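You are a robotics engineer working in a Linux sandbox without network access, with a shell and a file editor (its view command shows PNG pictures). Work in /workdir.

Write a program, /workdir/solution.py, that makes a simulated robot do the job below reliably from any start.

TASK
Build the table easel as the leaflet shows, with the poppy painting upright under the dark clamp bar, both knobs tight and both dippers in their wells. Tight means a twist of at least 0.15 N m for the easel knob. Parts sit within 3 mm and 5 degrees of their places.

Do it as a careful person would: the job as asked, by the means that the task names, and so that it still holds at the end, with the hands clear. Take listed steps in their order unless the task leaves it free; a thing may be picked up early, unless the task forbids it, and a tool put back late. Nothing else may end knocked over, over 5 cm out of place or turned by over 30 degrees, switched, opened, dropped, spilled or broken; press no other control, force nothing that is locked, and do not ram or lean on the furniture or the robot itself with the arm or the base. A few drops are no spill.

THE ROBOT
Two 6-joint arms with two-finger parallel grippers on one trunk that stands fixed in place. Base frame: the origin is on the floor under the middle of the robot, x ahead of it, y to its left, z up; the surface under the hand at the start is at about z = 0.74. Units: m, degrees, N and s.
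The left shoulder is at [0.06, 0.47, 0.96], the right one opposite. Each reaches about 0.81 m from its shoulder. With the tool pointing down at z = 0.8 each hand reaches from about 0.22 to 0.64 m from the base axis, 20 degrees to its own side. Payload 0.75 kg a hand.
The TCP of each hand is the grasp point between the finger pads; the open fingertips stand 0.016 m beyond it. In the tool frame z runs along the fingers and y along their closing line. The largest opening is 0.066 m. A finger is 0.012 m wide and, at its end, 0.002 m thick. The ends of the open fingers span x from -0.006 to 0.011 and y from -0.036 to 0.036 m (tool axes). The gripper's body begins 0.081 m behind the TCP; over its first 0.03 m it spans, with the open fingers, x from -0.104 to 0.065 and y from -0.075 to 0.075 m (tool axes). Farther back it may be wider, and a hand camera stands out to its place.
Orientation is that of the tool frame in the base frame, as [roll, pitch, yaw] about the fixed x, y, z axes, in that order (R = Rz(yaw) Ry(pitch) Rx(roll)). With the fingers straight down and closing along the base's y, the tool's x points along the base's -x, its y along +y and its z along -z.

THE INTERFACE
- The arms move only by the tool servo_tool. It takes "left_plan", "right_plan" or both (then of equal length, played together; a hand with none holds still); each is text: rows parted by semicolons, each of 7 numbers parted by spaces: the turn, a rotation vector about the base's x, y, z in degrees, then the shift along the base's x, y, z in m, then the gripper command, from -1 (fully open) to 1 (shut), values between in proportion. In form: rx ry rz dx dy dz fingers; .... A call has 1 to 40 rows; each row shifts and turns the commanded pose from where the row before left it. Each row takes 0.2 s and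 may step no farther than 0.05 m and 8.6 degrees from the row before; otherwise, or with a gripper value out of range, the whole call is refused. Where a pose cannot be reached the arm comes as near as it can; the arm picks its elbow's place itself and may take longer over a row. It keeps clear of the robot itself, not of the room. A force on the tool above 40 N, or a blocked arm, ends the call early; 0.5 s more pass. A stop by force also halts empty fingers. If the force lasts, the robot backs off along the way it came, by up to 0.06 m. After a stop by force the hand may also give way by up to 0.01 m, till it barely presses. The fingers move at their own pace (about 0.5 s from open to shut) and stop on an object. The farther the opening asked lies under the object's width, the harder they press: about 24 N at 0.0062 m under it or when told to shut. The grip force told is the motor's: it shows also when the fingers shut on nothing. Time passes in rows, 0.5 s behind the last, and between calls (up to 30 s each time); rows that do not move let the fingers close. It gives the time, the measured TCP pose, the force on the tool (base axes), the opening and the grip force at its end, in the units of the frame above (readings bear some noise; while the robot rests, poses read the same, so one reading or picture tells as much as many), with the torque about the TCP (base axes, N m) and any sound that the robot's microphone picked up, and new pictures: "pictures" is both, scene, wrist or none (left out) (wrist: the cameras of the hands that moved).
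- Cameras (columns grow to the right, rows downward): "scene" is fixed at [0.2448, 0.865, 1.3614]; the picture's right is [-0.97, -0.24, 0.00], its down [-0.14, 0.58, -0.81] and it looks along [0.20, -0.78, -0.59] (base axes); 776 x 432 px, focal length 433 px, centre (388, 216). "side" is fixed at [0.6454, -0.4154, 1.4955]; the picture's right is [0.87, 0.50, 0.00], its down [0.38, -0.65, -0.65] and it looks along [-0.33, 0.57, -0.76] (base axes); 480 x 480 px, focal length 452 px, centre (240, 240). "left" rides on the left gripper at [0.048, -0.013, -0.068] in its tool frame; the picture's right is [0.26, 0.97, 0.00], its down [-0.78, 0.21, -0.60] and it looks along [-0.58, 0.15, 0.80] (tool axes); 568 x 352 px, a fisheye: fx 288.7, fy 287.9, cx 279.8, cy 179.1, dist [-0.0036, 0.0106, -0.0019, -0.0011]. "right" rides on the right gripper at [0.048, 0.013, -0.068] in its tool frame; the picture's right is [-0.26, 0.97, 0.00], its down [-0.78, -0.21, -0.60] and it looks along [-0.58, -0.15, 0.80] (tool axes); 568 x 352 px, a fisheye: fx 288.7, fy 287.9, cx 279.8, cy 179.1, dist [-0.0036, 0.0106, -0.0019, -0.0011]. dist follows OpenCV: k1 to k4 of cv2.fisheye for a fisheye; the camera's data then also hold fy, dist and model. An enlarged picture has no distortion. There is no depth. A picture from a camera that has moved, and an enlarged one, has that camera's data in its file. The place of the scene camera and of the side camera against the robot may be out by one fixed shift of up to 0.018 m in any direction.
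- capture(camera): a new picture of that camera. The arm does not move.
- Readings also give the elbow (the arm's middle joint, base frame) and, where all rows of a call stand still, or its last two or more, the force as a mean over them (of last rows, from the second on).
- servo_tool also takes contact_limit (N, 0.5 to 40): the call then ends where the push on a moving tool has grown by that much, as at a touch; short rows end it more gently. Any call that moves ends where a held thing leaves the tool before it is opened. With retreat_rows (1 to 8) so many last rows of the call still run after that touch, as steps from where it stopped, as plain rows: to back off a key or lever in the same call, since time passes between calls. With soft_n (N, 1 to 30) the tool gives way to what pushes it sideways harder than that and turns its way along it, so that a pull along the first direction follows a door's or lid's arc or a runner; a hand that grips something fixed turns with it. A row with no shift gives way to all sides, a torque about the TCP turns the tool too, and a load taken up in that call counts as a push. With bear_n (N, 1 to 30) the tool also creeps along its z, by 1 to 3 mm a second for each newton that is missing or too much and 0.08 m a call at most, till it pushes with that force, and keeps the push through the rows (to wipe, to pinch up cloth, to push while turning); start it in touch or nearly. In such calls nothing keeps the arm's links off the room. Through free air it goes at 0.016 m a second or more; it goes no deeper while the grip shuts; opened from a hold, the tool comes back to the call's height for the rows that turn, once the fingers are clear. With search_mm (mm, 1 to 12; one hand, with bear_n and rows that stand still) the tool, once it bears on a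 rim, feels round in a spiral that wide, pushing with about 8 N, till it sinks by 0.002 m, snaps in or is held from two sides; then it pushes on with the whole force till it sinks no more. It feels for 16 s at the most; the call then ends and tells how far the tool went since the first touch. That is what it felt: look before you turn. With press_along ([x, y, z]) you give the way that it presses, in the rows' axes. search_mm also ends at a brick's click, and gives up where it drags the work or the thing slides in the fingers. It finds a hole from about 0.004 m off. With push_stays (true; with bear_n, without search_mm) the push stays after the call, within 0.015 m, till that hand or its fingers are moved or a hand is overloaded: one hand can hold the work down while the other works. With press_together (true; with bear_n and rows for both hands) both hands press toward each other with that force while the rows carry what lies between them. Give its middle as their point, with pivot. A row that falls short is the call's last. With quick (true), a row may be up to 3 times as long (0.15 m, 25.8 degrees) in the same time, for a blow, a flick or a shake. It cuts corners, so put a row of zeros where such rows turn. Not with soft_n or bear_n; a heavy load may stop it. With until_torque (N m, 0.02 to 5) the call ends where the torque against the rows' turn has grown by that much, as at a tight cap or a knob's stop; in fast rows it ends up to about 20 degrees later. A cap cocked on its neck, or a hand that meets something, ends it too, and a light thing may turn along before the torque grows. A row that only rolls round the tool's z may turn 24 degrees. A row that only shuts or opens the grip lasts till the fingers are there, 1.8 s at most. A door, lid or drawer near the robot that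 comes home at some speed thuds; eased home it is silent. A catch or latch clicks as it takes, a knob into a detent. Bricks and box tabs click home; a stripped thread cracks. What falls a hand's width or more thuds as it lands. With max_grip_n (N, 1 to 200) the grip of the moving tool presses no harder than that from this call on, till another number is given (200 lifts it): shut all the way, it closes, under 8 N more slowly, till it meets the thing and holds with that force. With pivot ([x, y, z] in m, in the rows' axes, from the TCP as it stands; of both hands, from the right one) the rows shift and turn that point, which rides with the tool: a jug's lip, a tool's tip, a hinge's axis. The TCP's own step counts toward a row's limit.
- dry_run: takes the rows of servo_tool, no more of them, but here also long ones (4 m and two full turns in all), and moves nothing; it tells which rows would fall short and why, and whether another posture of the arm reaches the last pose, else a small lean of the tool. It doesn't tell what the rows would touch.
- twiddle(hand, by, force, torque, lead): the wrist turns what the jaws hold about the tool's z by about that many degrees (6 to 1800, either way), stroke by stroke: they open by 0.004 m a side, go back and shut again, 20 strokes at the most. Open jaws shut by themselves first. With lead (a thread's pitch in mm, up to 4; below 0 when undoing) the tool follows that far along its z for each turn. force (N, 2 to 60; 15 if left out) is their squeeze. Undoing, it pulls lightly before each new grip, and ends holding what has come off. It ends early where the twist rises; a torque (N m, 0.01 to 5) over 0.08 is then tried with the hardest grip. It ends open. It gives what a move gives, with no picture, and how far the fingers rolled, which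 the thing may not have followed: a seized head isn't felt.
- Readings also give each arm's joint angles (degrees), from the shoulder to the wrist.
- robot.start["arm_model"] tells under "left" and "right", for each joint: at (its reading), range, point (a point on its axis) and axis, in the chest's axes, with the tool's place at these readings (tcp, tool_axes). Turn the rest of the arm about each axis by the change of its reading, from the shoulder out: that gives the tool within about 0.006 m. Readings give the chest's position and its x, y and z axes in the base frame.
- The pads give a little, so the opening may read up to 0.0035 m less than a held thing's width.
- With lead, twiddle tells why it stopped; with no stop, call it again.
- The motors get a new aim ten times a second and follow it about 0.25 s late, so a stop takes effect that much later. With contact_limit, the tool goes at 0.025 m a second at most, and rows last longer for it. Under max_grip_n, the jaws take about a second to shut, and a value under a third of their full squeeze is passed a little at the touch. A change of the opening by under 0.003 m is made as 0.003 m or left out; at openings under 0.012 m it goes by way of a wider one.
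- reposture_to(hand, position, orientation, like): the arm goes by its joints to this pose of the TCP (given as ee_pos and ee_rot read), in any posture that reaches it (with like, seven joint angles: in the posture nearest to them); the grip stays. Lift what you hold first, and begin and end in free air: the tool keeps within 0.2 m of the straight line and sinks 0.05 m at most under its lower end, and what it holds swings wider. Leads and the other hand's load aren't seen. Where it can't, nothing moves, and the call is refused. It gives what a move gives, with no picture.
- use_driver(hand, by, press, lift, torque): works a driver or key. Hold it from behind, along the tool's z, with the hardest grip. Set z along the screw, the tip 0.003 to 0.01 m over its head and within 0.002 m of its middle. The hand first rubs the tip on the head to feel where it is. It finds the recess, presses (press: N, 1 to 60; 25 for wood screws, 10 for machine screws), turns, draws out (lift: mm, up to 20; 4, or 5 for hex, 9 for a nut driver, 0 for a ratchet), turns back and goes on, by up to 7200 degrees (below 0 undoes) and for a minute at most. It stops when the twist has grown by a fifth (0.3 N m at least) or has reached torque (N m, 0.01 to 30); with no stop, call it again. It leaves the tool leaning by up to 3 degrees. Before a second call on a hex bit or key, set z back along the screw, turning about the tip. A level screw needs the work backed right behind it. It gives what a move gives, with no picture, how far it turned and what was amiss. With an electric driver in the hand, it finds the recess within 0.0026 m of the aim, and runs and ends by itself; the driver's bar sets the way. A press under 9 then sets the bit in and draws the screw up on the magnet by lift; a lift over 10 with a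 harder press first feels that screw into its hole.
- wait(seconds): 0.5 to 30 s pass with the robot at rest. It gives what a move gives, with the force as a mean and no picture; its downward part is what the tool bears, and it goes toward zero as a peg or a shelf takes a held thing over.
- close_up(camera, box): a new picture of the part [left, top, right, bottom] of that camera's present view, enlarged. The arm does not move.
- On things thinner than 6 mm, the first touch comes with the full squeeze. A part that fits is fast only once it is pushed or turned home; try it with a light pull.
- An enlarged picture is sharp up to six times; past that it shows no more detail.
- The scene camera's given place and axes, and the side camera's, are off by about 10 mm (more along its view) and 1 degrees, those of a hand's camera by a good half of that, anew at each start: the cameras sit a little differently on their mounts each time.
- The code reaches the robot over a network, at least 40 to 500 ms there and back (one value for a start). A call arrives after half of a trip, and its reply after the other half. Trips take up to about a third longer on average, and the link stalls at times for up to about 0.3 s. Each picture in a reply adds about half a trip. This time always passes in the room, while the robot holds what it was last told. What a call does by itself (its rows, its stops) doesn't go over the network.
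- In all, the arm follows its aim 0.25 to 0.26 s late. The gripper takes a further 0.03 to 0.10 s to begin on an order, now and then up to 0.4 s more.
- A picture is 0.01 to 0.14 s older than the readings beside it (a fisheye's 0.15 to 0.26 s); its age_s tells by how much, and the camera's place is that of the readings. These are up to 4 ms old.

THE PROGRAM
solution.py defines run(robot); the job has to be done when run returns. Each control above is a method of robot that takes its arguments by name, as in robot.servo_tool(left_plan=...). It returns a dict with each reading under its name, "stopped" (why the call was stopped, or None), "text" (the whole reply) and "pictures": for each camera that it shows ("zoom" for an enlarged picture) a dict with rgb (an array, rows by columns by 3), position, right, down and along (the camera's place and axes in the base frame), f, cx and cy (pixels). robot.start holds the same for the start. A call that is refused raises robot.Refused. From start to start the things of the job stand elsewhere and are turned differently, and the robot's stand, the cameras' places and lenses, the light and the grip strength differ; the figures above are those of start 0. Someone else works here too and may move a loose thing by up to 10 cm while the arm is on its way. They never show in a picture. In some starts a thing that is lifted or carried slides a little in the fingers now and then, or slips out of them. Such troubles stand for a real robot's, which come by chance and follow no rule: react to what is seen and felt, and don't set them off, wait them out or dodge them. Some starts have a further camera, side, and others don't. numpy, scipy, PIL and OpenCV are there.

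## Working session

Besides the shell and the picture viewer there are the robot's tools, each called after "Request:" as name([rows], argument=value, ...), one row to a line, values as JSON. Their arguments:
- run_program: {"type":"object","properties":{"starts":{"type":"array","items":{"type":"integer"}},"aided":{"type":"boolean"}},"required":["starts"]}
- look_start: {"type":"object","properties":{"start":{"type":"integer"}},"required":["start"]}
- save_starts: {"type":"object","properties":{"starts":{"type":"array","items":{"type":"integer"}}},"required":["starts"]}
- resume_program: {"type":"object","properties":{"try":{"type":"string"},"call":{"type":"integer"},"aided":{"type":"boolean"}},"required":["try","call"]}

Start 0 reads:
time_s: 0.0
left_ee_pos: [0.4809, 0.3527, 0.9914]
left_ee_rot: [179.9, -0.6, -180.0]
left_force: [0.9, -0.2, 0.3]
left_ft_torque: [0.03, -0.02, 0.02]
left_gripper_width: 0.066
left_grasp_force: 0.0
left_joint angles: [15.6, 16.4, 0.0, 81.1, 0.1, 83.1, 15.5]
left_elbow: [0.197, 0.432, 1.2311]
right_ee_pos: [0.3369, -0.1081, 1.0488]
right_ee_rot: [-179.4, -0.4, 180.0]
right_force: [-0.9, 0.8, -0.5]
right_ft_torque: [-0.01, 0.03, -0.01]
right_gripper_width: 0.066
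right_grasp_force: 0.0
right_joint angles: [52.6, 20.2, 0.0, 64.5, 0.0, 96.0, 52.5]
right_elbow: [0.1571, -0.3428, 1.221]
chest position: [-0.0, -0.0001, 0.9601]
chest axes: [[1.0, 0.0004, 0.0], [-0.0004, 1.0, 0.0], [0.0, 0.0, 1.0]]
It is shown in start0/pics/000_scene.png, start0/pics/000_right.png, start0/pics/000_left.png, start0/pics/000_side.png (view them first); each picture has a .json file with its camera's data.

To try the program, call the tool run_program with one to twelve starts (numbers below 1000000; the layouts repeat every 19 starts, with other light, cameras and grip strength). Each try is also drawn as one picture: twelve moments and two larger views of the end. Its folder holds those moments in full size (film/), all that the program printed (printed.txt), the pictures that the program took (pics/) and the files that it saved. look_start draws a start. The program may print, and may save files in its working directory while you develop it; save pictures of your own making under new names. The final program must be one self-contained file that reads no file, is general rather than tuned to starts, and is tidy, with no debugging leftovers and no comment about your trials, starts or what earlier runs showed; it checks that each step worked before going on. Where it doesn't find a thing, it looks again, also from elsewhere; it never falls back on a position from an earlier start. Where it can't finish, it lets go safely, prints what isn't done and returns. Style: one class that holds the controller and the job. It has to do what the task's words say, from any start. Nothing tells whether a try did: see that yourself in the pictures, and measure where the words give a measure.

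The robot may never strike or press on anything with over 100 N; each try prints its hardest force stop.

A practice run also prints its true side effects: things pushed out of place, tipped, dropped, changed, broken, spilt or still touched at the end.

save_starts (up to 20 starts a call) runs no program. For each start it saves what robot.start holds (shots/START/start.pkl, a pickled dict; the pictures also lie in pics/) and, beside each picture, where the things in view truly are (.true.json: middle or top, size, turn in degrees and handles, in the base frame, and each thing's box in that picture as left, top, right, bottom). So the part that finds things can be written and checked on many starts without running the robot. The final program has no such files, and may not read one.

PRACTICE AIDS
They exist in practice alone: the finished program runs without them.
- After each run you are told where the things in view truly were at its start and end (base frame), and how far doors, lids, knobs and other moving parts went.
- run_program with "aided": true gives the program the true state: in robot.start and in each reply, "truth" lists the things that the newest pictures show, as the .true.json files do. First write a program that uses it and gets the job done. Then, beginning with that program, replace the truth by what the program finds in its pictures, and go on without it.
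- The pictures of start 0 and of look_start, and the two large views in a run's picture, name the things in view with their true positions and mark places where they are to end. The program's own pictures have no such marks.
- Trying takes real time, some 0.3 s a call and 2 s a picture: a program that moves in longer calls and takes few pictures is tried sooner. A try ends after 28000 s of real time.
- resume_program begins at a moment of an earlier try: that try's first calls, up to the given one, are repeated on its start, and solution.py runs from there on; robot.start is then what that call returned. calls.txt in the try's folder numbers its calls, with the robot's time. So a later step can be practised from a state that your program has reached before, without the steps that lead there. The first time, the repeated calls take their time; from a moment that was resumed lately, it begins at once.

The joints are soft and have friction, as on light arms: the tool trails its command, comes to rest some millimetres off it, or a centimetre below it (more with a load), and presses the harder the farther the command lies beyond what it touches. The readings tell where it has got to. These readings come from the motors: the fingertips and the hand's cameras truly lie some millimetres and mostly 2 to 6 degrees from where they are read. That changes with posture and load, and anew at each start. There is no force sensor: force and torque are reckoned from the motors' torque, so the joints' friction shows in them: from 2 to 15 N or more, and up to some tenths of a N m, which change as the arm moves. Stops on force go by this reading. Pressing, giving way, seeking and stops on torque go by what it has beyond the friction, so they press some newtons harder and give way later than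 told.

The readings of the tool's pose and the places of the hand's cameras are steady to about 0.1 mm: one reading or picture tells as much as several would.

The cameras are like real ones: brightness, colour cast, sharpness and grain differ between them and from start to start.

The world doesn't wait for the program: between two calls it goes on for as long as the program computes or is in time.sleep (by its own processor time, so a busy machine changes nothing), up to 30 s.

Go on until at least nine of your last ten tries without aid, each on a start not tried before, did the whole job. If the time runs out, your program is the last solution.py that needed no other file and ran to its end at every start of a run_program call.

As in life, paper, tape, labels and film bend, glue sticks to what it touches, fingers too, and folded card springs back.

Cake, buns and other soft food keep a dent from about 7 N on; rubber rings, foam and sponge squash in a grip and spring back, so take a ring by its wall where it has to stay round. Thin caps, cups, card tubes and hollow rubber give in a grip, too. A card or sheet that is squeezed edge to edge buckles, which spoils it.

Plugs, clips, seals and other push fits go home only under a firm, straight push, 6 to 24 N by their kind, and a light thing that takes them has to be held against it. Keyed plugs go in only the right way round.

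```bash
cd /workdir && ls -laR . | head -100 && nproc && free -g && python3 -c "import cv2, numpy, scipy, PIL; print(cv2.__version__, numpy.__version__, scipy.__version__, PIL.__version__)"; pip list 2>/dev/null
```

```text
.:
total 16
drwxr-xr-x  4 agent agent 4096 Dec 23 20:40 .
drwxr-xr-x 22 root  root  4096 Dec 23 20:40 ..
drwxr-xr-x  2 agent agent 4096 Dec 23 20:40 pics
drwxr-xr-x  3 agent agent 4096 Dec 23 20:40 start0

./pics:
total 8
drwxr-xr-x 2 agent agent 4096 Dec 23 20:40 .
drwxr-xr-x 4 agent agent 4096 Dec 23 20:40 ..

./start0:
total 12
drwxr-xr-x 3 agent agent 4096 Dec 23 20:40 .
drwxr-xr-x 4 agent agent 4096 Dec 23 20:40 ..
drwxr-xr-x 2 agent agent 4096 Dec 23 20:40 pics

./start0/pics:
total 1508
drwxr-xr-x 2 agent agent   4096 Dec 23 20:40 .
drwxr-xr-x 3 agent agent   4096 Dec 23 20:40 ..
-rw-r--r-- 1 agent agent    274 Jan  1  1970 000_left.json
-rw-r--r-- 1 agent agent 323945 Jan  1  1970 000_left.png
-rw-r--r-- 1 agent agent    279 Jan  1  1970 000_right.json
-rw-r--r-- 1 agent agent 319194 Jan  1  1970 000_right.png
-rw-r--r-- 1 agent agent    198 Jan  1  1970 000_scene.json
-rw-r--r-- 1 agent agent 540250 Jan  1  1970 000_scene.png
-rw-r--r-- 1 agent agent    196 Jan  1  1970 000_side.json
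-rw-r--r-- 1 agent agent 328061 Jan  1  1970 000_side.png
2
               total        used        free      shared  buff/cache   available
Mem:               3           0           3           0           0           3
Swap:              0           0           0
4.12.0 2.3.5 1.16.1 12.3.0
```

View /workdir/start0/pics/000_scene.png

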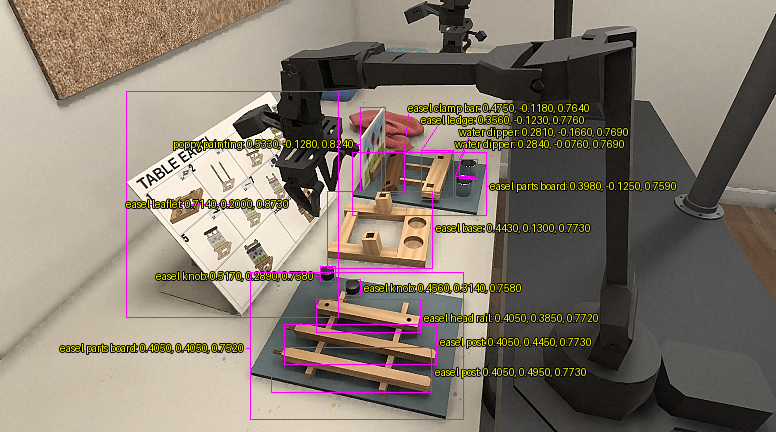

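View /workdir/start0/pics/000_right.png

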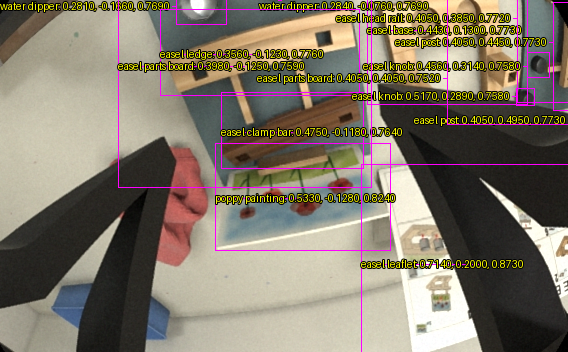

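View /workdir/start0/pics/000_left.png

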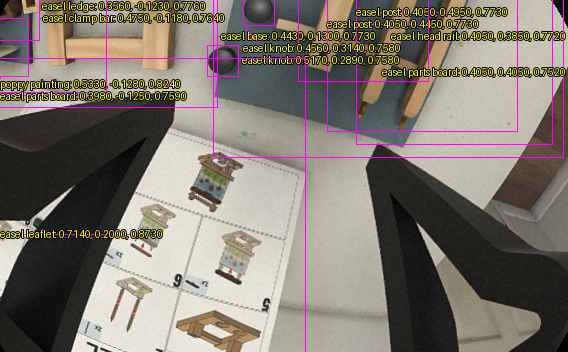

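View /workdir/start0/pics/000_side.png

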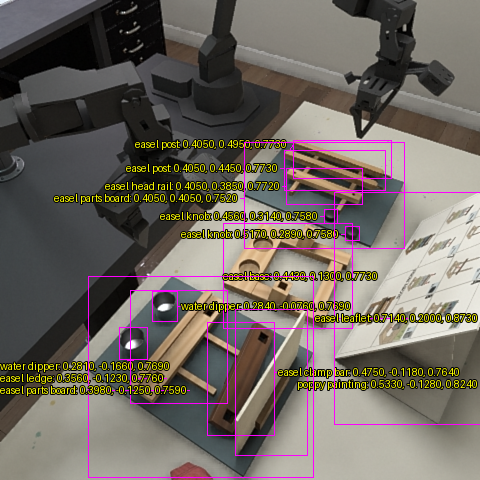

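Request:
save_starts(starts=[0,1,2,3,4,5,6,7,8,9,10,11,12,13,14,15,16,17,18])

```text
shots/0: start.pkl, pics/000_scene.true.json, pics/000_right.true.json, pics/000_left.true.json, pics/000_side.true.json
shots/1: start.pkl, pics/000_scene.true.json, pics/000_right.true.json, pics/000_left.true.json, pics/000_side.true.json
shots/2: start.pkl, pics/000_scene.true.json, pics/000_right.true.json, pics/000_left.true.json, pics/000_side.true.json
shots/3: start.pkl, pics/000_scene.true.json, pics/000_right.true.json, pics/000_left.true.json, pics/000_side.true.json
shots/4: start.pkl, pics/000_scene.true.json, pics/000_right.true.json, pics/000_left.true.json, pics/000_side.true.json
shots/5: start.pkl, pics/000_scene.true.json, pics/000_right.true.json, pics/000_left.true.json, pics/000_side.true.json
shots/6: start.pkl, pics/000_scene.true.json, pics/000_right.true.json, pics/000_left.true.json, pics/000_side.true.json
shots/7: start.pkl, pics/000_scene.true.json, pics/000_right.true.json, pics/000_left.true.json, pics/000_side.true.json
shots/8: start.pkl, pics/000_scene.true.json, pics/000_right.true.json, pics/000_left.true.json, pics/000_side.true.json
shots/9: start.pkl, pics/000_scene.true.json, pics/000_right.true.json, pics/000_left.true.json, pics/000_side.true.json
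shots/10: start.pkl, pics/000_scene.true.json, pics/000_right.true.json, pics/000_left.true.json, pics/000_side.true.json
shots/11: start.pkl, pics/000_scene.true.json, pics/000_right.true.json, pics/000_left.true.json, pics/000_side.true.json
shots/12: start.pkl, pics/000_scene.true.json, pics/000_right.true.json, pics/000_left.true.json, pics/000_side.true.json
shots/13: start.pkl, pics/000_scene.true.json, pics/000_right.true.json, pics/000_left.true.json, pics/000_side.true.json
shots/14: start.pkl, pics/000_scene.true.json, pics/000_right.true.json, pics/000_left.true.json, pics/000_side.true.json
shots/15: start.pkl, pics/000_scene.true.json, pics/000_right.true.json, pics/000_left.true.json, pics/000_side.true.json
shots/16: start.pkl, pics/000_scene.true.json, pics/000_right.true.json, pics/000_left.true.json, pics/000_side.true.json
shots/17: start.pkl, pics/000_scene.true.json, pics/000_right.true.json, pics/000_left.true.json, pics/000_side.true.json
shots/18: start.pkl, pics/000_scene.true.json, pics/000_right.true.json, pics/000_left.true.json, pics/000_side.true.json
```

```bash
cd /workdir && cat start0/pics/*.json; ls shots shots/0 shots/0/pics; which gcc g++ cc clang; python3 --version; python3 -c "
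import pkgutil
print(sorted(m.name for m in pkgutil.iter_modules() if 'site-packages' in str(getattr(m.module_finder,'path','')) or 'dist-packages' in str(getattr(m.module_finder,'path',''))))"
```

```text
{"position": [0.434, 0.3404, 1.0595], "right": [-0.2571, 0.9664, 0.0051], "down": [0.7827, 0.2051, 0.5877], "along": [0.5669, 0.1551, -0.809], "f": 288.7, "cx": 279.8, "cy": 179.1, "fy": 287.9, "dist": [-0.0036, 0.0106, -0.0019, -0.0011], "model": "fisheye", "age_s": 0.221}{"position": [0.2898, -0.0947, 1.1158], "right": [0.2553, 0.9668, -0.0113], "down": [0.7801, -0.1991, 0.5931], "along": [0.5711, -0.1603, -0.8051], "f": 288.7, "cx": 279.8, "cy": 179.1, "fy": 287.9, "dist": [-0.0036, 0.0106, -0.0019, -0.0011], "model": "fisheye", "age_s": 0.225}{"position": [0.2448, 0.865, 1.3614], "right": [-0.9702, -0.2423, 0.0], "down": [-0.1436, 0.5751, -0.8054], "along": [0.1951, -0.7814, -0.5927], "f": 432.9, "cx": 388.0, "cy": 216.0, "age_s": 0.082}{"position": [0.6454, -0.4154, 1.4955], "right": [0.8654, 0.501, 0.0], "down": [0.3789, -0.6544, -0.6544], "along": [-0.3278, 0.5663, -0.7562], "f": 452.3, "cx": 240.0, "cy": 240.0, "age_s": 0.11}shots:
0
1
10
11
12
13
14
15
16
17
18
2
3
4
5
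6
7
8
9

shots/0:
pics
start.pkl

shots/0/pics:
000_left.json
000_left.png
000_left.true.json
000_right.json
000_right.png
000_right.true.json
000_scene.json
000_scene.png
000_scene.true.json
000_side.json
000_side.png
000_side.true.json
Python 3.13.15
['OpenGL', 'PIL', 'absl', 'etils', 'fsspec', 'glfw', 'importlib_resources', 'mujoco', 'numpy', 'scipy', 'typing_extensions', 'zipp']which: no gcc in (/usr/local/sbin:/usr/local/bin:/usr/sbin:/usr/bin:/sbin:/bin)
which: no g++ in (/usr/local/sbin:/usr/local/bin:/usr/sbin:/usr/bin:/sbin:/bin)
which: no cc in (/usr/local/sbin:/usr/local/bin:/usr/sbin:/usr/bin:/sbin:/bin)
which: no clang in (/usr/local/sbin:/usr/local/bin:/usr/sbin:/usr/bin:/sbin:/bin)
```

```bash
cd /workdir && python3 -c "
import pickle, json
import numpy as np
s=pickle.load(open('shots/0/start.pkl','rb'))
for k,v in s.items():
    if k=='pictures':
        for c,p in v.items():
            print(c,{a:(b if a!='rgb' else b.shape) for a,b in p.items()})
    elif k=='text': print(k, len(v))
    else: print(k,v)
"; cat shots/0/pics/000_scene.true.json
```

```text
stopped None
text 697
time_s 0.0
left_ee_pos [0.4809, 0.3527, 0.9914]
left_ee_rot [179.9, -0.6, -180.0]
left_force [0.9, -0.2, 0.3]
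left_ft_torque [0.03, -0.02, 0.02]
left_gripper_width 0.066
left_grasp_force 0.0
left_joint angles [15.6, 16.4, 0.0, 81.1, 0.1, 83.1, 15.5]
left_elbow [0.197, 0.432, 1.2311]
right_ee_pos [0.3369, -0.1081, 1.0488]
right_ee_rot [-179.4, -0.4, 180.0]
right_force [-0.9, 0.8, -0.5]
right_ft_torque [-0.01, 0.03, -0.01]
right_gripper_width 0.066
right_grasp_force 0.0
right_joint angles [52.6, 20.2, 0.0, 64.5, 0.0, 96.0, 52.5]
right_elbow [0.1571, -0.3428, 1.221]
chest position [-0.0, -0.0001, 0.9601]
chest axes [[1.0, 0.0004, 0.0], [-0.0004, 1.0, 0.0], [0.0, 0.0, 1.0]]
scene {'position': array([0.2448, 0.865 , 1.3614]), 'right': array([-0.9702, -0.2423,  0.    ]), 'down': array([-0.1436,  0.5751, -0.8054]), 'along': array([ 0.1951, -0.7814, -0.5927]), 'f': 432.9, 'cx': 388.0, 'cy': 216.0, 'age_s': 0.082, 'rgb': (432, 776, 3)}
right {'position': array([ 0.2898, -0.0947,  1.1158]), 'right': array([ 0.2553,  0.9668, -0.0113]), 'down': array([ 0.7801, -0.1991,  0.5931]), 'along': array([ 0.5711, -0.1603, -0.8051]), 'f': 288.7, 'cx': 279.8, 'cy': 179.1, 'fy': 287.9, 'dist': array([-0.0036,  0.0106, -0.0019, -0.0011]), 'model': 'fisheye', 'age_s': 0.225, 'rgb': (352, 568, 3)}
left {'position': array([0.434 , 0.3404, 1.0595]), 'right': array([-0.2571,  0.9664,  0.0051]), 'down': array([0.7827, 0.2051, 0.5877]), 'along': array([ 0.5669,  0.1551, -0.809 ]), 'f': 288.7, 'cx': 279.8, 'cy': 179.1, 'fy': 287.9, 'dist': array([-0.0036,  0.0106, -0.0019, -0.0011]), 'model': 'fisheye', 'age_s': 0.221, 'rgb': (352, 568, 3)}
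side {'position': array([ 0.6454, -0.4154,  1.4955]), 'right': array([0.8654, 0.501 , 0.    ]), 'down': array([ 0.3789, -0.6544, -0.6544]), 'along': array([-0.3278,  0.5663, -0.7562]), 'f': 452.3, 'cx': 240.0, 'cy': 240.0, 'age_s': 0.11, 'rgb': (480, 480, 3)}
arm_model {'left': {'at': [15.56, 16.45, 0.0, 81.13, 0.1, 83.11, 15.5], 'range': [[-175.0, 175.0], [-104.0, 70.0], [0.0, 0.0], [2.0, 178.0], [-175.0, 175.0], [-105.0, 126.0], [-175.0, 175.0]], 'point': [[0.06, 0.47, -0.0481], [0.06, 0.47, 0.0], [0.06, 0.47, 0.0], [0.1969, 0.4319, 0.2709], [0.3878, 0.3787, 0.2445], [0.4833, 0.3521, 0.2313], [0.4821, 0.3523, 0.1266]], 'axis': [[0.0, 0.0, -1.0], [0.2682, 0.9633, 0.0], [0.0, 0.0, 0.0], [0.2682, 0.9633, 0.0], [-0.9549, 0.2659, 0.1319], [0.268, 0.9634, -0.0017], [0.0121, -0.0016, 0.9999]], 'slides': [False, False, False, False, False, False, False], 'tcp': [0.481, 0.3524, 0.0316], 'tool_axes': [[-0.9999, 0.0, 0.0113], [0.0, 1.0, 0.0016], [-0.0113, 0.0016, -0.9999]]}, 'right': {'at': [52.57, 20.2, 0.0, 64.54, -0.01, 96.0, 52.54], 'range': [[-175.0, 175.0], [-104.0, 70.0], [0.0, 0.0], [2.0, 178.0], [-175.0, 175.0], [-105.0, 126.0], [-175.0, 175.0]], 'point': [[0.06, -0.47, -0.048], [0.06, -0.47, 0.0], [0.06, -0.47, 0.0], [0.1569, -0.3434, 0.261], [0.278, -0.1852, 0.2793], [0.3385, -0.1062, 0.2885], [0.3377, -0.1072, 0.1838]], 'axis': [[0.0, 0.0, 1.0], [-0.7941, 0.6078, 0.0], [0.0, 0.0, 0.0], [-0.7941, 0.6078, 0.0], [0.6053, 0.7907, 0.0917], [-0.7941, 0.6078, -0.0002], [-0.0077, -0.0103, -0.9999]], 'slides': [False, False, False, False, False, False, False], 'tcp': [0.337, -0.1082, 0.0888], 'tool_axes': [[-1.0, 0.0003, 0.0069], [0.0002, 0.9999, -0.0103], [-0.0069, -0.0103, -0.9999]]}}
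{"time_s": 0.0, "things": [{"name": "easel base", "centre": [0.443, 0.13, 0.773], "size": [0.182, 0.21, 0.066], "yaw": -85.0, "tilt": 0, "foot_top_z": [0.74, 0.806], "box": [327, 191, 432, 268]}, {"name": "easel post", "centre": [0.405, 0.495, 0.773], "size": [0.016, 0.016, 0.26], "yaw": -90.0, "tilt": 90, "foot_top_z": [0.765, 0.781], "box": [271, 347, 431, 392]}, {"name": "water dipper", "centre": [0.284, -0.076, 0.769], "size": [0.043, 0.042, 0.04], "yaw": -92.0, "tilt": 0, "foot_top_z": [0.749, 0.789], "box": [455, 176, 473, 197]}, {"name": "easel post", "centre": [0.405, 0.445, 0.773], "size": [0.016, 0.016, 0.26], "yaw": -90.0, "tilt": 90, "foot_top_z": [0.765, 0.781], "box": [284, 324, 436, 364]}, {"name": "water dipper", "centre": [0.281, -0.166, 0.769], "size": [0.043, 0.042, 0.04], "yaw": -92.0, "tilt": 0, "foot_top_z": [0.749, 0.789], "box": [459, 159, 477, 178]}, {"name": "easel ledge", "centre": [0.356, -0.123, 0.776], "size": [0.22, 0.046, 0.022], "yaw": -92.0, "tilt": 0, "foot_top_z": [0.765, 0.787], "box": [421, 150, 453, 199]}, {"name": "poppy painting", "centre": [0.533, -0.128, 0.824], "size": [0.2, 0.004, 0.15], "yaw": -92.0, "tilt": 0, "foot_top_z": [0.749, 0.899], "box": [360, 107, 385, 191]}, {"name": "easel clamp bar", "centre": [0.475, -0.118, 0.764], "size": [0.19, 0.04, 0.027], "yaw": -82.0, "tilt": 27, "foot_top_z": [0.743, 0.785], "box": [381, 149, 404, 193]}, {"name": "easel head rail", "centre": [0.405, 0.385, 0.772], "size": [0.184, 0.024, 0.014], "yaw": 0.0, "tilt": 0, "foot_top_z": [0.765, 0.779], "box": [316, 299, 420, 332]}, {"name": "easel knob", "centre": [0.456, 0.314, 0.758], "size": [0.028, 0.028, 0.018], "yaw": -57.0, "tilt": 0, "foot_top_z": [0.749, 0.767], "box": [345, 279, 360, 295]}, {"name": "easel knob", "centre": [0.517, 0.289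, 0.758], "size": [0.028, 0.028, 0.018], "yaw": 86.0, "tilt": 0, "foot_top_z": [0.749, 0.767], "box": [320, 266, 335, 281]}, {"name": "easel parts board", "centre": [0.405, 0.405, 0.752], "size": [0.24, 0.32, 0.025], "yaw": -90.0, "tilt": 0, "foot_top_z": [0.74, 0.765], "box": [250, 272, 463, 419]}, {"name": "easel parts board", "centre": [0.398, -0.125, 0.759], "size": [0.24, 0.32, 0.039], "yaw": -92.0, "tilt": 0, "foot_top_z": [0.74, 0.779], "box": [352, 152, 486, 215]}, {"name": "easel leaflet", "centre": [0.714, 0.2, 0.873], "size": [0.42, 0.193, 0.265], "yaw": -96.0, "tilt": 0, "foot_top_z": [0.74, 1.005], "box": [126, 91, 338, 317]}]}
```

```bash
cd /workdir && mkdir -p tools view && cat > tools/montage.py <<'E'
import sys, cv2, numpy as np
def montage(files, out, cols=3, scale=1.0, labels=None):
    ims=[cv2.imread(f) if isinstance(f,str) else f for f in files]
    ims=[cv2.resize(i,None,fx=scale,fy=scale,interpolation=cv2.INTER_AREA if scale<1 else cv2.INTER_CUBIC) for i in ims]
    h=max(i.shape[0] for i in ims); w=max(i.shape[1] for i in ims)
    rows=(len(ims)+cols-1)//cols
    M=np.zeros((rows*h,cols*w,3),np.uint8)
    for k,i in enumerate(ims):
        r,c=divmod(k,cols)
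        M[r*h:r*h+i.shape[0],c*w:c*w+i.shape[1]]=i
        t=labels[k] if labels else (files[k].split('/')[-1][:-4] if isinstance(files[k],str) else str(k))
        cv2.putText(M,t,(c*w+4,r*h+14),cv2.FONT_HERSHEY_SIMPLEX,0.45,(0,255,255),1)
    cv2.imwrite(out,M)
if __name__=='__main__':
    montage(sys.argv[4:],sys.argv[1],int(sys.argv[2]),float(sys.argv[3]))
E
python3 - <<'E'
import sys; sys.path.insert(0,'tools')
from montage import montage
import json,pickle
montage([f'shots/{i}/pics/000_scene.png' for i in range(12)],'view/a.png',3,0.75,[str(i) for i in range(12)])
for i in range(19):
    T={}
    for c in ['scene','side','left','right']:
        try:
            for t in json.load(open(f'shots/{i}/pics/000_{c}.true.json'))['things']:
                T[(t['name'],tuple(t['centre']))]=t
        except FileNotFoundError: pass
    s=pickle.load(open(f'shots/{i}/start.pkl','rb'))
    print(i, list(s['pictures']), s['left_ee_pos'], s['right_ee_pos'], s['chest position'], s['pictures']['scene']['position'], s['pictures']['side']['position'] if 'side' in s['pictures'] else None)
    if i<4:
      for k in sorted(T): print('   ',k[0],T[k]['centre'],T[k]['size'],T[k]['yaw'],T[k]['tilt'])
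E
```

```text
0 ['scene', 'right', 'left', 'side'] [0.4809, 0.3527, 0.9914] [0.3369, -0.1081, 1.0488] [-0.0, -0.0001, 0.9601] [0.2448 0.865  1.3614] [ 0.6454 -0.4154  1.4955]
    easel base [0.443, 0.13, 0.773] [0.182, 0.21, 0.066] -85.0 0
    easel clamp bar [0.475, -0.118, 0.764] [0.19, 0.04, 0.027] -82.0 27
    easel head rail [0.405, 0.385, 0.772] [0.184, 0.024, 0.014] 0.0 0
    easel knob [0.456, 0.314, 0.758] [0.028, 0.028, 0.018] -57.0 0
    easel knob [0.517, 0.289, 0.758] [0.028, 0.028, 0.018] 86.0 0
    easel leaflet [0.714, 0.2, 0.873] [0.42, 0.193, 0.265] -96.0 0
    easel ledge [0.356, -0.123, 0.776] [0.22, 0.046, 0.022] -92.0 0
    easel parts board [0.398, -0.125, 0.759] [0.24, 0.32, 0.039] -92.0 0
    easel parts board [0.405, 0.405, 0.752] [0.24, 0.32, 0.025] -90.0 0
    easel post [0.405, 0.445, 0.773] [0.016, 0.016, 0.26] -90.0 90
    easel post [0.405, 0.495, 0.773] [0.016, 0.016, 0.26] -90.0 90
    poppy painting [0.533, -0.128, 0.824] [0.2, 0.004, 0.15] -92.0 0
    water dipper [0.281, -0.166, 0.769] [0.043, 0.042, 0.04] -92.0 0
    water dipper [0.284, -0.076, 0.769] [0.043, 0.042, 0.04] -92.0 0
1 ['scene', 'right', 'left', 'side'] [0.3313, 0.2557, 1.0457] [0.3397, -0.1, 1.0046] [0.0001, 0.0001, 0.9598] [-0.1579  1.3336  1.8223] [ 0.2378 -0.4079  1.5394]
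    easel base [0.513, 0.148, 0.773] [0.182, 0.21, 0.066] -82.0 0
    easel clamp bar [0.54, -0.123, 0.771] [0.19, 0.04, 0.027] -84.0 0
    easel head rail [0.505, 0.402, 0.772] [0.184, 0.024, 0.014] 8.0 0
    easel knob [0.545, 0.343, 0.758] [0.028, 0.028, 0.018] -166.0 0
    easel knob [0.623, 0.35, 0.758] [0.028, 0.028, 0.018] -82.0 0
    easel ledge [0.462, -0.131, 0.776] [0.22, 0.046, 0.022] -84.0 0
    easel parts board [0.503, 0.422, 0.752] [0.24, 0.32, 0.025] -82.0 0
    easel parts board [0.504, -0.127, 0.759] [0.24, 0.32, 0.039] -84.0 0
    easel post [0.49, 0.511, 0.773] [0.016, 0.016, 0.26] -82.0 90
    easel post [0.497, 0.462, 0.773] [0.016, 0.016, 0.26] -82.0 90
    poppy painting [0.638, -0.114, 0.824] [0.2, 0.004, 0.15] -84.0 0
    water dipper [0.385, -0.093, 0.769] [0.043, 0.042, 0.04] -84.0 0
    water dipper [0.394, -0.183, 0.769] [0.043, 0.042, 0.04] -84.0 0
2 ['scene', 'right', 'left', 'side'] [0.3589, 0.2148, 0.9889] [0.3373, -0.108, 1.0252] [-0.0001, 0.0, 0.96] [ 0.8899 -0.5983  1.8241] [0.3816 1.0503 1.7009]
    easel base [0.548, 0.116, 0.773] [0.182, 0.21, 0.066] -94.0 0
    easel clamp bar [0.623, -0.168, 0.768] [0.19, 0.04, 0.027] 81.0 17
    easel head rail [0.558, 0.372, 0.772] [0.184, 0.024, 0.014] 5.0 0
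    easel knob [0.558, 0.322, 0.758] [0.028, 0.028, 0.018] 116.0 0
    easel knob [0.674, 0.314, 0.758] [0.028, 0.028, 0.018] -85.0 0
    easel ledge [0.511, -0.135, 0.776] [0.22, 0.046, 0.022] -89.0 0
    easel parts board [0.553, -0.134, 0.759] [0.24, 0.32, 0.039] -89.0 0
    easel parts board [0.557, 0.392, 0.752] [0.24, 0.32, 0.025] -85.0 0
    easel post [0.549, 0.481, 0.773] [0.016, 0.016, 0.26] -85.0 90
    easel post [0.553, 0.432, 0.773] [0.016, 0.016, 0.26] -85.0 90
    poppy painting [0.688, -0.131, 0.824] [0.2, 0.004, 0.15] -89.0 0
    water dipper [0.426, -0.039, 0.769] [0.043, 0.042, 0.04] 160.0 0
    water dipper [0.437, -0.159, 0.769] [0.043, 0.042, 0.04] 147.0 0
3 ['scene', 'right', 'left', 'side'] [0.272, 0.1012, 1.0813] [0.3234, -0.1452, 1.0514] [0.0001, -0.0, 0.9601] [0.4586 0.1579 1.7682] [ 0.391  -0.6913  1.3399]
    easel base [0.57, 0.044, 0.773] [0.182, 0.21, 0.066] 93.0 0
    easel clamp bar [0.533, -0.211, 0.771] [0.19, 0.04, 0.027] -87.0 0
    easel head rail [0.511, 0.294, 0.772] [0.184, 0.024, 0.014] -3.0 0
    easel knob [0.471, 0.178, 0.754] [0.028, 0.028, 0.018] 22.0 83
    easel knob [0.617, 0.22, 0.758] [0.028, 0.028, 0.018] -93.0 0
    easel ledge [0.455, -0.215, 0.776] [0.22, 0.046, 0.022] -87.0 0
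    easel parts board [0.497, -0.213, 0.759] [0.24, 0.32, 0.039] -87.0 0
    easel post [0.515, 0.354, 0.773] [0.016, 0.016, 0.26] -93.0 90
    easel post [0.518, 0.404, 0.773] [0.016, 0.016, 0.26] -93.0 90
    poppy painting [0.632, -0.207, 0.824] [0.2, 0.004, 0.15] -87.0 0
    water dipper [0.377, -0.065, 0.76] [0.043, 0.042, 0.04] 44.0 0
    water dipper [0.38, -0.173, 0.769] [0.043, 0.042, 0.04] -87.0 0
4 ['scene', 'right', 'left', 'side'] [0.3323, 0.1221, 0.9955] [0.3701, -0.1947, 0.9943] [0.0, 0.0, 0.9601] [0.1659 0.4518 1.5835] [ 0.75   -0.4742  1.5829]
5 ['scene', 'right', 'left', 'side'] [0.3182, 0.1549, 1.0655] [0.3112, -0.1695, 1.0626] [0.0001, 0.0003, 0.9602] [ 0.243  -0.6091  1.4425] [0.8472 0.568  1.4413]
6 ['scene', 'right', 'left', 'side'] [0.2635, 0.1222, 1.0703] [0.2669, -0.1126, 1.0768] [0.0001, -0.0001, 0.96] [ 0.706  -0.5328  1.5286] [0.1765 0.5288 1.5297]
7 ['scene', 'right', 'left', 'side'] [0.2794, 0.0779, 1.0617] [0.3123, -0.1672, 1.0738] [0.0001, -0.0001, 0.9599] [0.4418 0.184  1.7587] [ 0.1954 -0.7268  1.3566]
8 ['scene', 'right', 'left', 'side'] [0.3784, 0.1776, 0.9915] [0.3323, -0.1225, 1.0192] [0.0, -0.0, 0.9602] [0.7643 0.4674 1.5557] [-0.0553  1.0872  2.1072]
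9 ['scene', 'right', 'left', 'side'] [0.3692, 0.1973, 1.0225] [0.2798, -0.0772, 1.0716] [0.0001, 0.0001, 0.96] [ 0.1851 -0.8409  1.6219] [-0.4395  1.6724  1.9956]
10 ['scene', 'right', 'left', 'side'] [0.3504, 0.0491, 1.0135] [0.4391, -0.3431, 0.9993] [-0.0001, 0.0002, 0.9601] [ 0.8488 -0.6386  1.37  ] [-0.4145  0.8682  1.9967]
11 ['scene', 'right', 'left', 'side'] [0.3436, 0.2391, 1.0836] [0.3399, -0.096, 0.9834] [0.0001, 0.0002, 0.96] [0.7245 0.5442 1.5273] [ 0.029  -0.9575  2.0659]
12 ['scene', 'right', 'left', 'side'] [0.2895, 0.023, 1.0388] [0.4459, -0.3117, 1.026] [-0.0001, -0.0001, 0.9598] [0.6969 0.3046 1.6011] [-0.0151 -0.9413  2.2017]
13 ['scene', 'right', 'left', 'side'] [0.3407, 0.0962, 1.0283] [0.3687, -0.1975, 1.0418] [0.0001, -0.0, 0.9598] [0.333  0.2983 1.7162] [ 0.9545 -0.7816  1.6911]
14 ['scene', 'right', 'left', 'side'] [0.3228, 0.1464, 1.0326] [0.273, -0.0986, 1.0763] [-0.0001, -0.0, 0.9599] [0.4934 0.7935 1.3313] [-0.2203  1.7414  1.9326]
15 ['scene', 'right', 'left', 'side'] [0.3446, 0.0837, 1.0021] [0.315, -0.1621, 1.0913] [0.0, 0.0002, 0.96] [ 0.0999 -1.3427  1.7546] [ 0.3181 -0.4899  1.6238]
16 ['scene', 'right', 'left', 'side'] [0.3461, 0.0755, 1.0372] [0.4641, -0.3381, 1.0183] [-0.0002, 0.0001, 0.9602] [0.4648 0.6624 1.3741] [ 0.7719 -0.6348  1.4678]
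17 ['scene', 'right', 'left', 'side'] [0.3416, 0.0948, 1.0347] [0.3147, -0.1627, 1.0614] [-0.0001, 0.0002, 0.96] [ 0.167  -0.7137  1.8589] [0.829  0.3614 1.5859]
18 ['scene', 'right', 'left', 'side'] [0.4451, 0.3121, 1.011] [0.3483, -0.0621, 0.9989] [-0.0001, 0.0, 0.9599] [-0.5456  1.2668  1.7061] [0.8391 0.575  1.5023]
```

View /workdir/view/a.png

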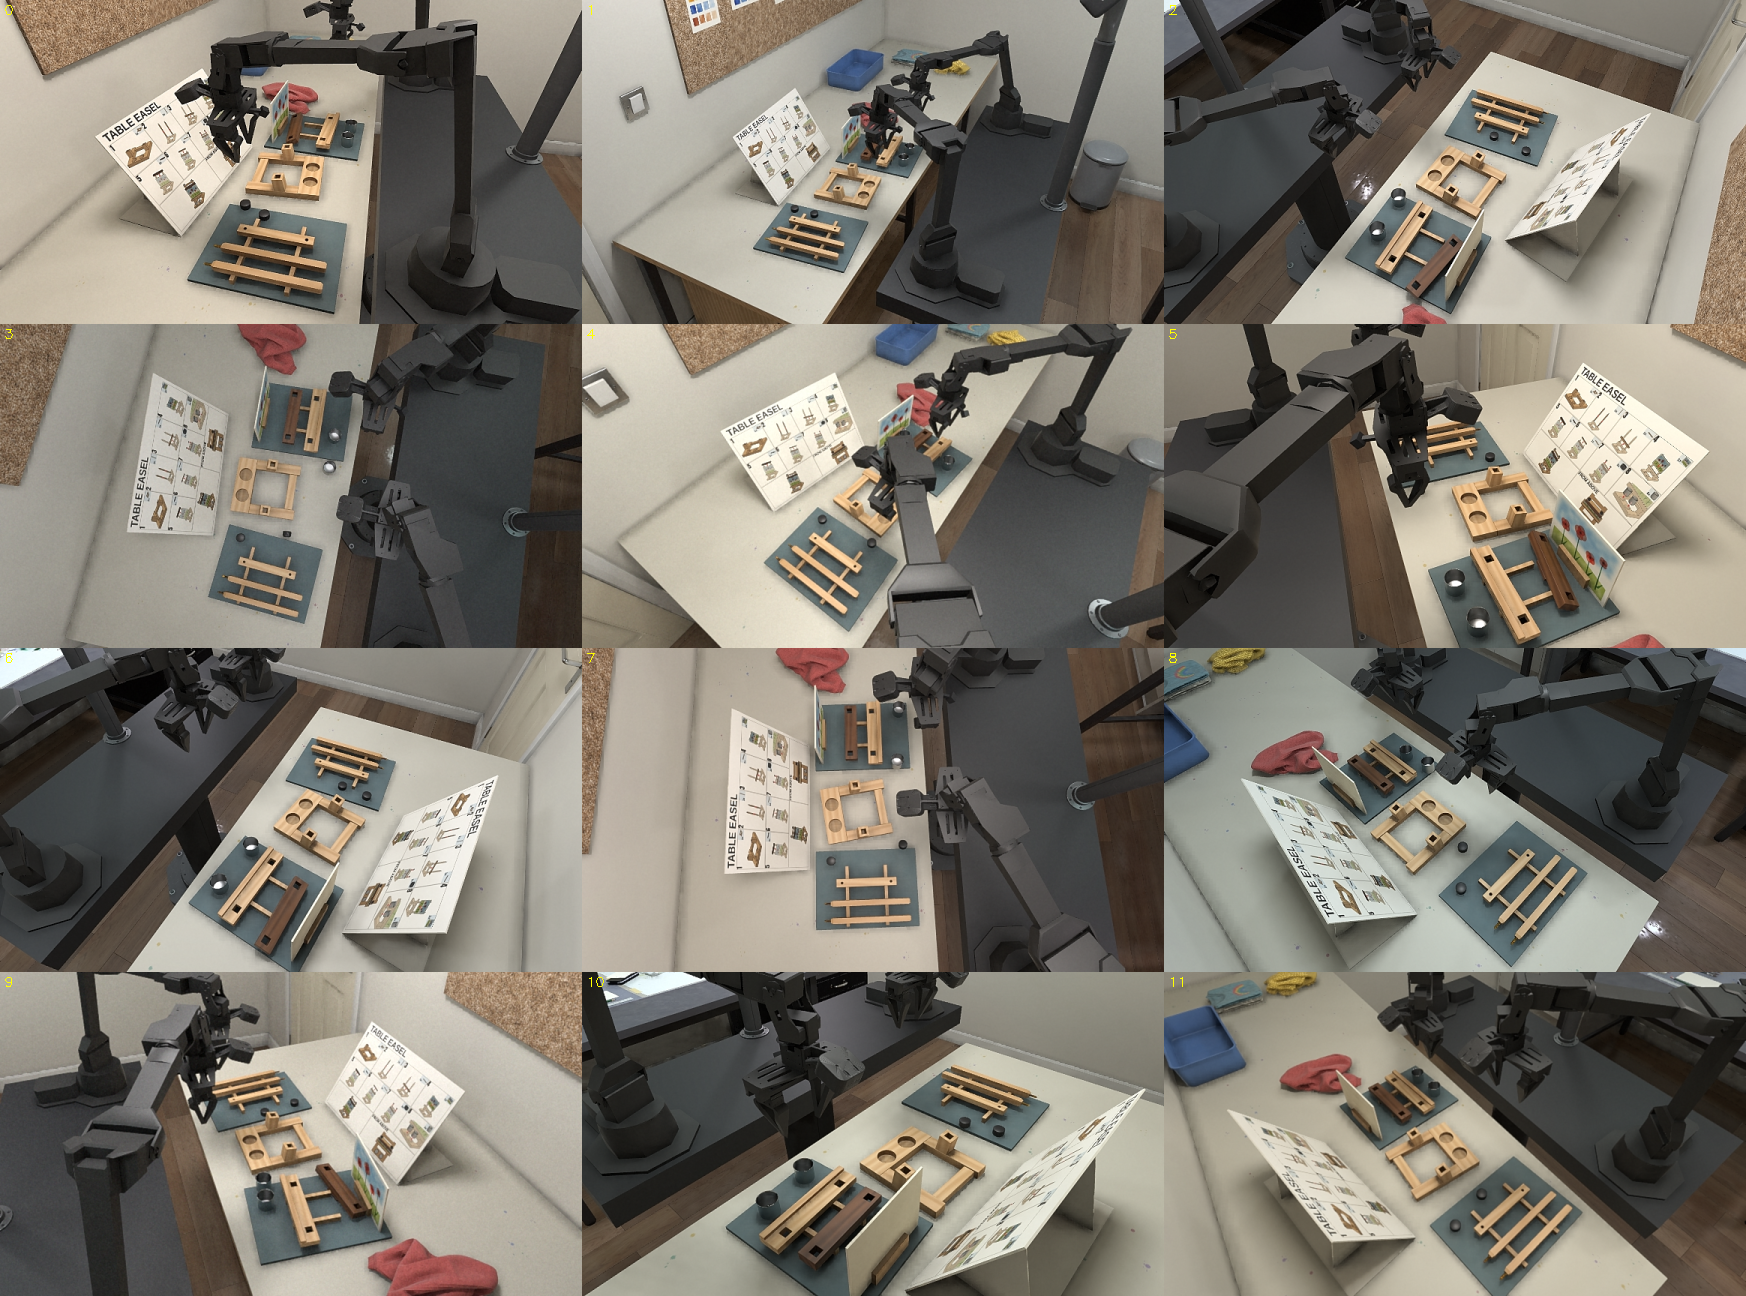

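```bash
cd /workdir && python3 - <<'E'
import json,pickle
for i in range(19):
    T={}
    for c in ['scene','side','left','right']:
        try:
            for t in json.load(open(f'shots/{i}/pics/000_{c}.true.json'))['things']:
                T[(t['name'],tuple(t['centre']))]=t
        except FileNotFoundError: pass
    def f(t): return '(%d %d %d y%d%s)'%(*[round(1000*x) for x in t['centre']],t['yaw'],' t%d'%t['tilt'] if t['tilt'] not in(0,90) or (t['tilt']==90 and 'post' not in t['name']) else '')
    o=str(i)
    for n,s in [('base','B'),('clamp bar','C'),('ledge','L'),('painting','Pa'),('dipper','D'),('head rail','H'),('post','P'),('knob','K'),('leaflet','Lf')]:
        o+=' '+s+''.join(f(T[k]) for k in sorted(T) if k[0].endswith(n))
    print(o)
    for k in T:
        if not any(k[0].endswith(n) for n in ['base','bar','ledge','painting','dipper','rail','post','knob','leaflet','board']): print('  other',T[k])
E
cat > solution.py <<'E'
import numpy as np
from PIL import Image
def run(robot):
    r=robot.close_up(camera='scene', box=[430,40,730,290])
    Image.fromarray(r['pictures']['zoom']['rgb']).save('z0.png')
    print(r['text'])
    print({k:(v if k!='rgb' else v.shape) for k,v in r['pictures']['zoom'].items()})
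    for i,b in enumerate([[480,50,610,180],[550,90,680,220],[600,130,730,260],[470,110,600,240],[520,170,650,300]]):
        r=robot.close_up(camera='scene', box=b)
        Image.fromarray(r['pictures']['zoom']['rgb']).save('z%d.png'%(i+1))
    print([m for m in dir(robot) if not m.startswith('_')])
E
```

```text
0 B(443 130 773 y-85) C(475 -118 764 y-82 t27) L(356 -123 776 y-92) Pa(533 -128 824 y-92) D(281 -166 769 y-92)(284 -76 769 y-92) H(405 385 772 y0) P(405 445 773 y-90)(405 495 773 y-90) K(456 314 758 y-57)(517 289 758 y86) Lf(714 200 873 y-96)
1 B(513 148 773 y-82) C(540 -123 771 y-84) L(462 -131 776 y-84) Pa(638 -114 824 y-84) D(385 -93 769 y-84)(394 -183 769 y-84) H(505 402 772 y8) P(490 511 773 y-82)(497 462 773 y-82) K(545 343 758 y-166)(623 350 758 y-82) Lf
2 B(548 116 773 y-94) C(623 -168 768 y81 t17) L(511 -135 776 y-89) Pa(688 -131 824 y-89) D(426 -39 769 y160)(437 -159 769 y147) H(558 372 772 y5) P(549 481 773 y-85)(553 432 773 y-85) K(558 322 758 y116)(674 314 758 y-85) Lf
3 B(570 44 773 y93) C(533 -211 771 y-87) L(455 -215 776 y-87) Pa(632 -207 824 y-87) D(377 -65 760 y44)(380 -173 769 y-87) H(511 294 772 y-3) P(515 354 773 y-93)(518 404 773 y-93) K(471 178 754 y22 t83)(617 220 758 y-93) Lf
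4 B(476 6 773 y-95) C(489 -280 771 y-97) L(411 -271 776 y-97) Pa(587 -292 824 y-97) D(342 -278 769 y-99)(545 -300 769 y-83) H(455 235 772 y0) P(455 295 773 y-90)(455 345 773 y-90) K(388 141 758 y106)(565 167 758 y-90) Lf
5 B(570 32 773 y-92) C(587 -195 765 y-98 t31) L(466 -213 776 y-86) Pa(643 -202 824 y-86) D(382 -166 769 y64)(396 -263 769 y-86) H(505 285 772 y0) P(505 345 773 y-90)(505 395 773 y-90) K(387 157 749 y-68)(615 217 758 y-90) Lf
6 B(530 17 773 y-100) C(555 -278 769 y87 t21) L(454 -243 776 y-96) Pa(630 -261 824 y-96) D(377 -281 769 y-96)(393 -149 769 y20) H(510 246 772 y2) P(507 356 773 y-88)(509 306 773 y-88) K(538 187 758 y-155)(623 181 758 y-88) Lf
7 B(482 9 773 y99) C(491 -255 771 y-90) L(413 -255 776 y-90) Pa(590 -255 824 y-90) D(326 -337 769 y88)(341 -151 769 y15) H(455 235 772 y0) P(455 295 773 y-90)(455 345 773 y-90) K(335 124 754 y93 t24)(565 167 758 y-90) Lf
8 B(473 43 773 y-89) C(447 -213 771 y-89) L(369 -214 776 y-89) Pa(546 -212 824 y-89) D(291 -110 769 y129)(304 -203 769 y99) H(413 326 772 y-1) P(414 386 773 y-91)(415 436 773 y-91) K(428 174 749 y68)(522 256 758 y-91) Lf(715 2 873 y-96)
9 B(504 117 773 y-91) C(591 -124 760 y-84 t12) L(465 -152 776 y-97) Pa(641 -173 824 y-97) D(398 -99 769 y-97)(412 -38 769 y-20) H(510 349 772 y2) P(506 458 773 y-88)(508 409 773 y-88) K(515 270 758 y-119)(623 285 758 y-88) Lf
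10 B(502 -88 773 y-93) C(493 -328 771 y-86) L(416 -334 776 y-86) Pa(592 -321 824 y-86) D(327 -276 769 y1)(346 -385 769 y-86) H(462 196 772 y1) P(460 306 773 y-89)(461 256 773 y-89) K(493 108 758 y118)(573 130 758 y-89) Lf(753 -138 873 y-92)
  other {'name': 'red painting shirt', 'centre': [0.612, -0.587, 0.762], 'corners': [[0.493, -0.607, 0.764], [0.56, -0.679, 0.746], [0.747, -0.61, 0.773], [0.549, -0.47, 0.747]], 'top_z': 0.803, 'own_corners': [[0.592, -0.629, 0.741], [0.626, -0.594, 0.762], [0.545, -0.671, 0.743], [0.686, -0.619, 0.741]], 'lies_open': 0.24, 'neck': [0.534, -0.487, 0.744], 'box': [93, 121, 215, 271]}
11 B(450 95 773 y-92) C(444 -159 771 y-85) L(366 -165 776 y-85) Pa(542 -150 824 y-85) D(289 -127 769 y-85)(297 -217 769 y-85) H(399 342 772 y5) P(389 451 773 y-85)(394 401 773 y-85) K(410 272 758 y39)(519 300 758 y-159) Lf
12 B(409 -49 773 y-93) C(459 -297 771 y-63) L(363 -305 776 y-90) Pa(540 -305 824 y-90) D(281 -389 769 y-167)(290 -260 769 y-90) H(410 185 772 y1) P(409 245 773 y-89)(409 295 773 y-89) K(395 103 758 y30)(521 118 758 y-89) Lf(721 -104 873 y-82)
  other {'name': 'red painting shirt', 'centre': [0.562, -0.587, 0.762], 'corners': [[0.443, -0.607, 0.764], [0.51, -0.679, 0.746], [0.697, -0.61, 0.773], [0.499, -0.47, 0.747]], 'top_z': 0.803, 'own_corners': [[0.542, -0.629, 0.741], [0.576, -0.594, 0.762], [0.495, -0.671, 0.743], [0.636, -0.619, 0.741]], 'lies_open': 0.24, 'neck': [0.484, -0.487, 0.744], 'box': [78, 69, 192, 215]}
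13 B(524 20 773 y-93) C(539 -276 771 y-86) L(461 -282 776 y-86) Pa(637 -269 824 y-86) D(390 -180 769 y-103)(391 -332 769 y-86) H(511 255 772 y0) P(511 315 773 y-90)(511 365 773 y-90) K(496 196 758 y-41)(621 187 758 y-90) Lf
14 B(563 55 773 y-94) C(578 -194 771 y86) L(520 -193 776 y-96) Pa(696 -211 824 y-96) D(443 -231 769 y-96)(452 -141 769 y-96) H(553 293 772 y5) P(544 403 773 y-85)(548 353 773 y-85) K(554 230 758 y115)(668 235 758 y-85) Lf
15 B(578 0 773 y-4) C(555 -281 771 y-91) L(477 -279 776 y-91) Pa(654 -282 824 y-91) D(392 -328 769 y-174)(402 -171 769 y44) H(512 236 772 y2) P(508 346 773 y-88)(510 296 773 y-88) K(388 124 755 y-165 t31)(624 172 758 y-88) Lf
16 B(593 -58 773 y-91) C(598 -303 771 y-85) L(520 -310 776 y-85) Pa(696 -295 824 y-85) D(438 -225 769 y-46)(451 -361 769 y-85) H(557 194 772 y0) P(556 304 773 y-90)(557 254 773 y-90) K(524 149 758 y75)(667 127 758 y-90) Lf
  other {'name': 'red painting shirt', 'centre': [0.712, -0.587, 0.762], 'corners': [[0.593, -0.607, 0.764], [0.66, -0.679, 0.746], [0.847, -0.61, 0.773], [0.649, -0.47, 0.747]], 'top_z': 0.803, 'own_corners': [[0.692, -0.629, 0.741], [0.726, -0.594, 0.762], [0.645, -0.671, 0.743], [0.786, -0.619, 0.741]], 'lies_open': 0.24, 'neck': [0.634, -0.487, 0.744], 'box': [149, 148, 254, 271]}
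17 B(492 1 773 y74) C(562 -268 771 y-71) L(477 -276 776 y-88) Pa(654 -270 824 y-88) D(408 -170 769 y-8)(415 -291 769 y20) H(505 235 772 y0) P(505 295 773 y-90)(505 345 773 y-90) K(501 193 758 y163)(615 167 758 y-90) Lf
18 B(421 155 773 y-100) C(439 -108 771 y-94) L(361 -102 776 y-94) Pa(538 -115 824 y-94) D(285 -10 769 y-177)(286 -91 769 y-48) H(404 425 772 y8) P(389 534 773 y-82)(396 484 773 y-82) K(479 355 758 y-86)(523 373 758 y-82) Lf(730 154 873 y-84)
```

Request:
run_program(starts=[5], aided=true)

```text
start 5: the program ran to its end; ended at 2 s after 6 calls; force stops 0; side effects: none; picture: runs/002_start5/film.png
truly, at the start (base frame, m): easel base middle [0.57, 0.032, 0.773], turned -92.0 degrees; easel post middle [0.505, 0.395, 0.773], turned -90.0 degrees; water dipper middle [0.382, -0.166, 0.769], turned 64.0 degrees; easel post middle [0.505, 0.345, 0.773], turned -90.0 degrees; water dipper middle [0.396, -0.263, 0.769], turned -86.0 degrees; easel ledge middle [0.466, -0.213, 0.776], turned -86.0 degrees; poppy painting middle [0.643, -0.202, 0.824], turned -86.0 degrees; easel clamp bar middle [0.587, -0.195, 0.765], turned -98.0 degrees; easel head rail middle [0.505, 0.285, 0.772], turned 0.0 degrees; easel knob middle [0.387, 0.157, 0.749], turned -68.0 degrees; easel knob middle [0.615, 0.217, 0.758], turned -90.0 degrees; easel parts board middle [0.508, -0.21, 0.759], turned -86.0 degrees; easel parts board middle [0.505, 0.305, 0.752], turned -90.0 degrees
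truly, at the end (base frame, m): easel base middle [0.57, 0.032, 0.773], turned -92.0 degrees; easel post middle [0.505, 0.395, 0.773], turned -90.0 degrees; water dipper middle [0.382, -0.166, 0.769], turned 64.0 degrees; easel post middle [0.505, 0.345, 0.773], turned -90.0 degrees; water dipper middle [0.396, -0.263, 0.769], turned -86.0 degrees; easel ledge middle [0.466, -0.213, 0.776], turned -86.0 degrees; poppy painting middle [0.643, -0.202, 0.824], turned -86.0 degrees; easel clamp bar middle [0.587, -0.195, 0.765], turned -98.0 degrees; easel head rail middle [0.505, 0.285, 0.772], turned 0.0 degrees; easel knob middle [0.387, 0.157, 0.749], turned -68.0 degrees; easel knob middle [0.615, 0.217, 0.758], turned -90.0 degrees; easel parts board middle [0.508, -0.21, 0.759], turned -86.0 degrees; easel parts board middle [0.505, 0.305, 0.752], turned -90.0 degrees
1.73 times; it has an f, cx and cy of its own
{'position': array([ 0.243 , -0.6091,  1.4425]), 'right': array([ 0.9461, -0.3239,  0.    ]), 'down': array([-0.2174, -0.6349, -0.7413]), 'along': array([ 0.2401,  0.7014, -0.6711]), 'f': 874.8, 'cx': 105.5, 'cy': 304.1, 'age_s': 0.078, 'rgb': (432, 776, 3)}
['Refused', 'start']
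```

```bash
cd /workdir && ls runs/002_start5 runs/002_start5/*/; cat runs/002_start5/calls.txt; cat runs/002_start5/printed.txt | head -30; python3 tools/montage.py view/a.png 2 1.0 runs/002_start5/z[0-5].png
```

```text
runs/002_start5:
calls.txt
film
film.png
pics
printed.txt
solution.py
z0.png
z1.png
z2.png
z3.png
z4.png
z5.png

runs/002_start5/film/:
00_0s.png
01_0s.png
02_0s.png
03_0s.png
04_0s.png
05_0s.png
06_2s.png
07_2s.png
08_2s.png
09_2s.png
10_2s.png
11_2s.png

runs/002_start5/pics/:
000_left.json
000_left.png
000_right.json
000_right.png
000_scene.json
000_scene.png
000_side.json
000_side.png
001_zoom.json
001_zoom.png
002_zoom.json
002_zoom.png
003_zoom.json
003_zoom.png
004_zoom.json
004_zoom.png
005_zoom.json
005_zoom.png
006_zoom.json
006_zoom.png
1 0.1 s close_up
2 0.4 s close_up
3 0.7 s close_up
4 0.9 s close_up
5 1.2 s close_up
6 1.5 s close_up
1.73 times; it has an f, cx and cy of its own
{'position': array([ 0.243 , -0.6091,  1.4425]), 'right': array([ 0.9461, -0.3239,  0.    ]), 'down': array([-0.2174, -0.6349, -0.7413]), 'along': array([ 0.2401,  0.7014, -0.6711]), 'f': 874.8, 'cx': 105.5, 'cy': 304.1, 'age_s': 0.078, 'rgb': (432, 776, 3)}
['Refused', 'start']
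```

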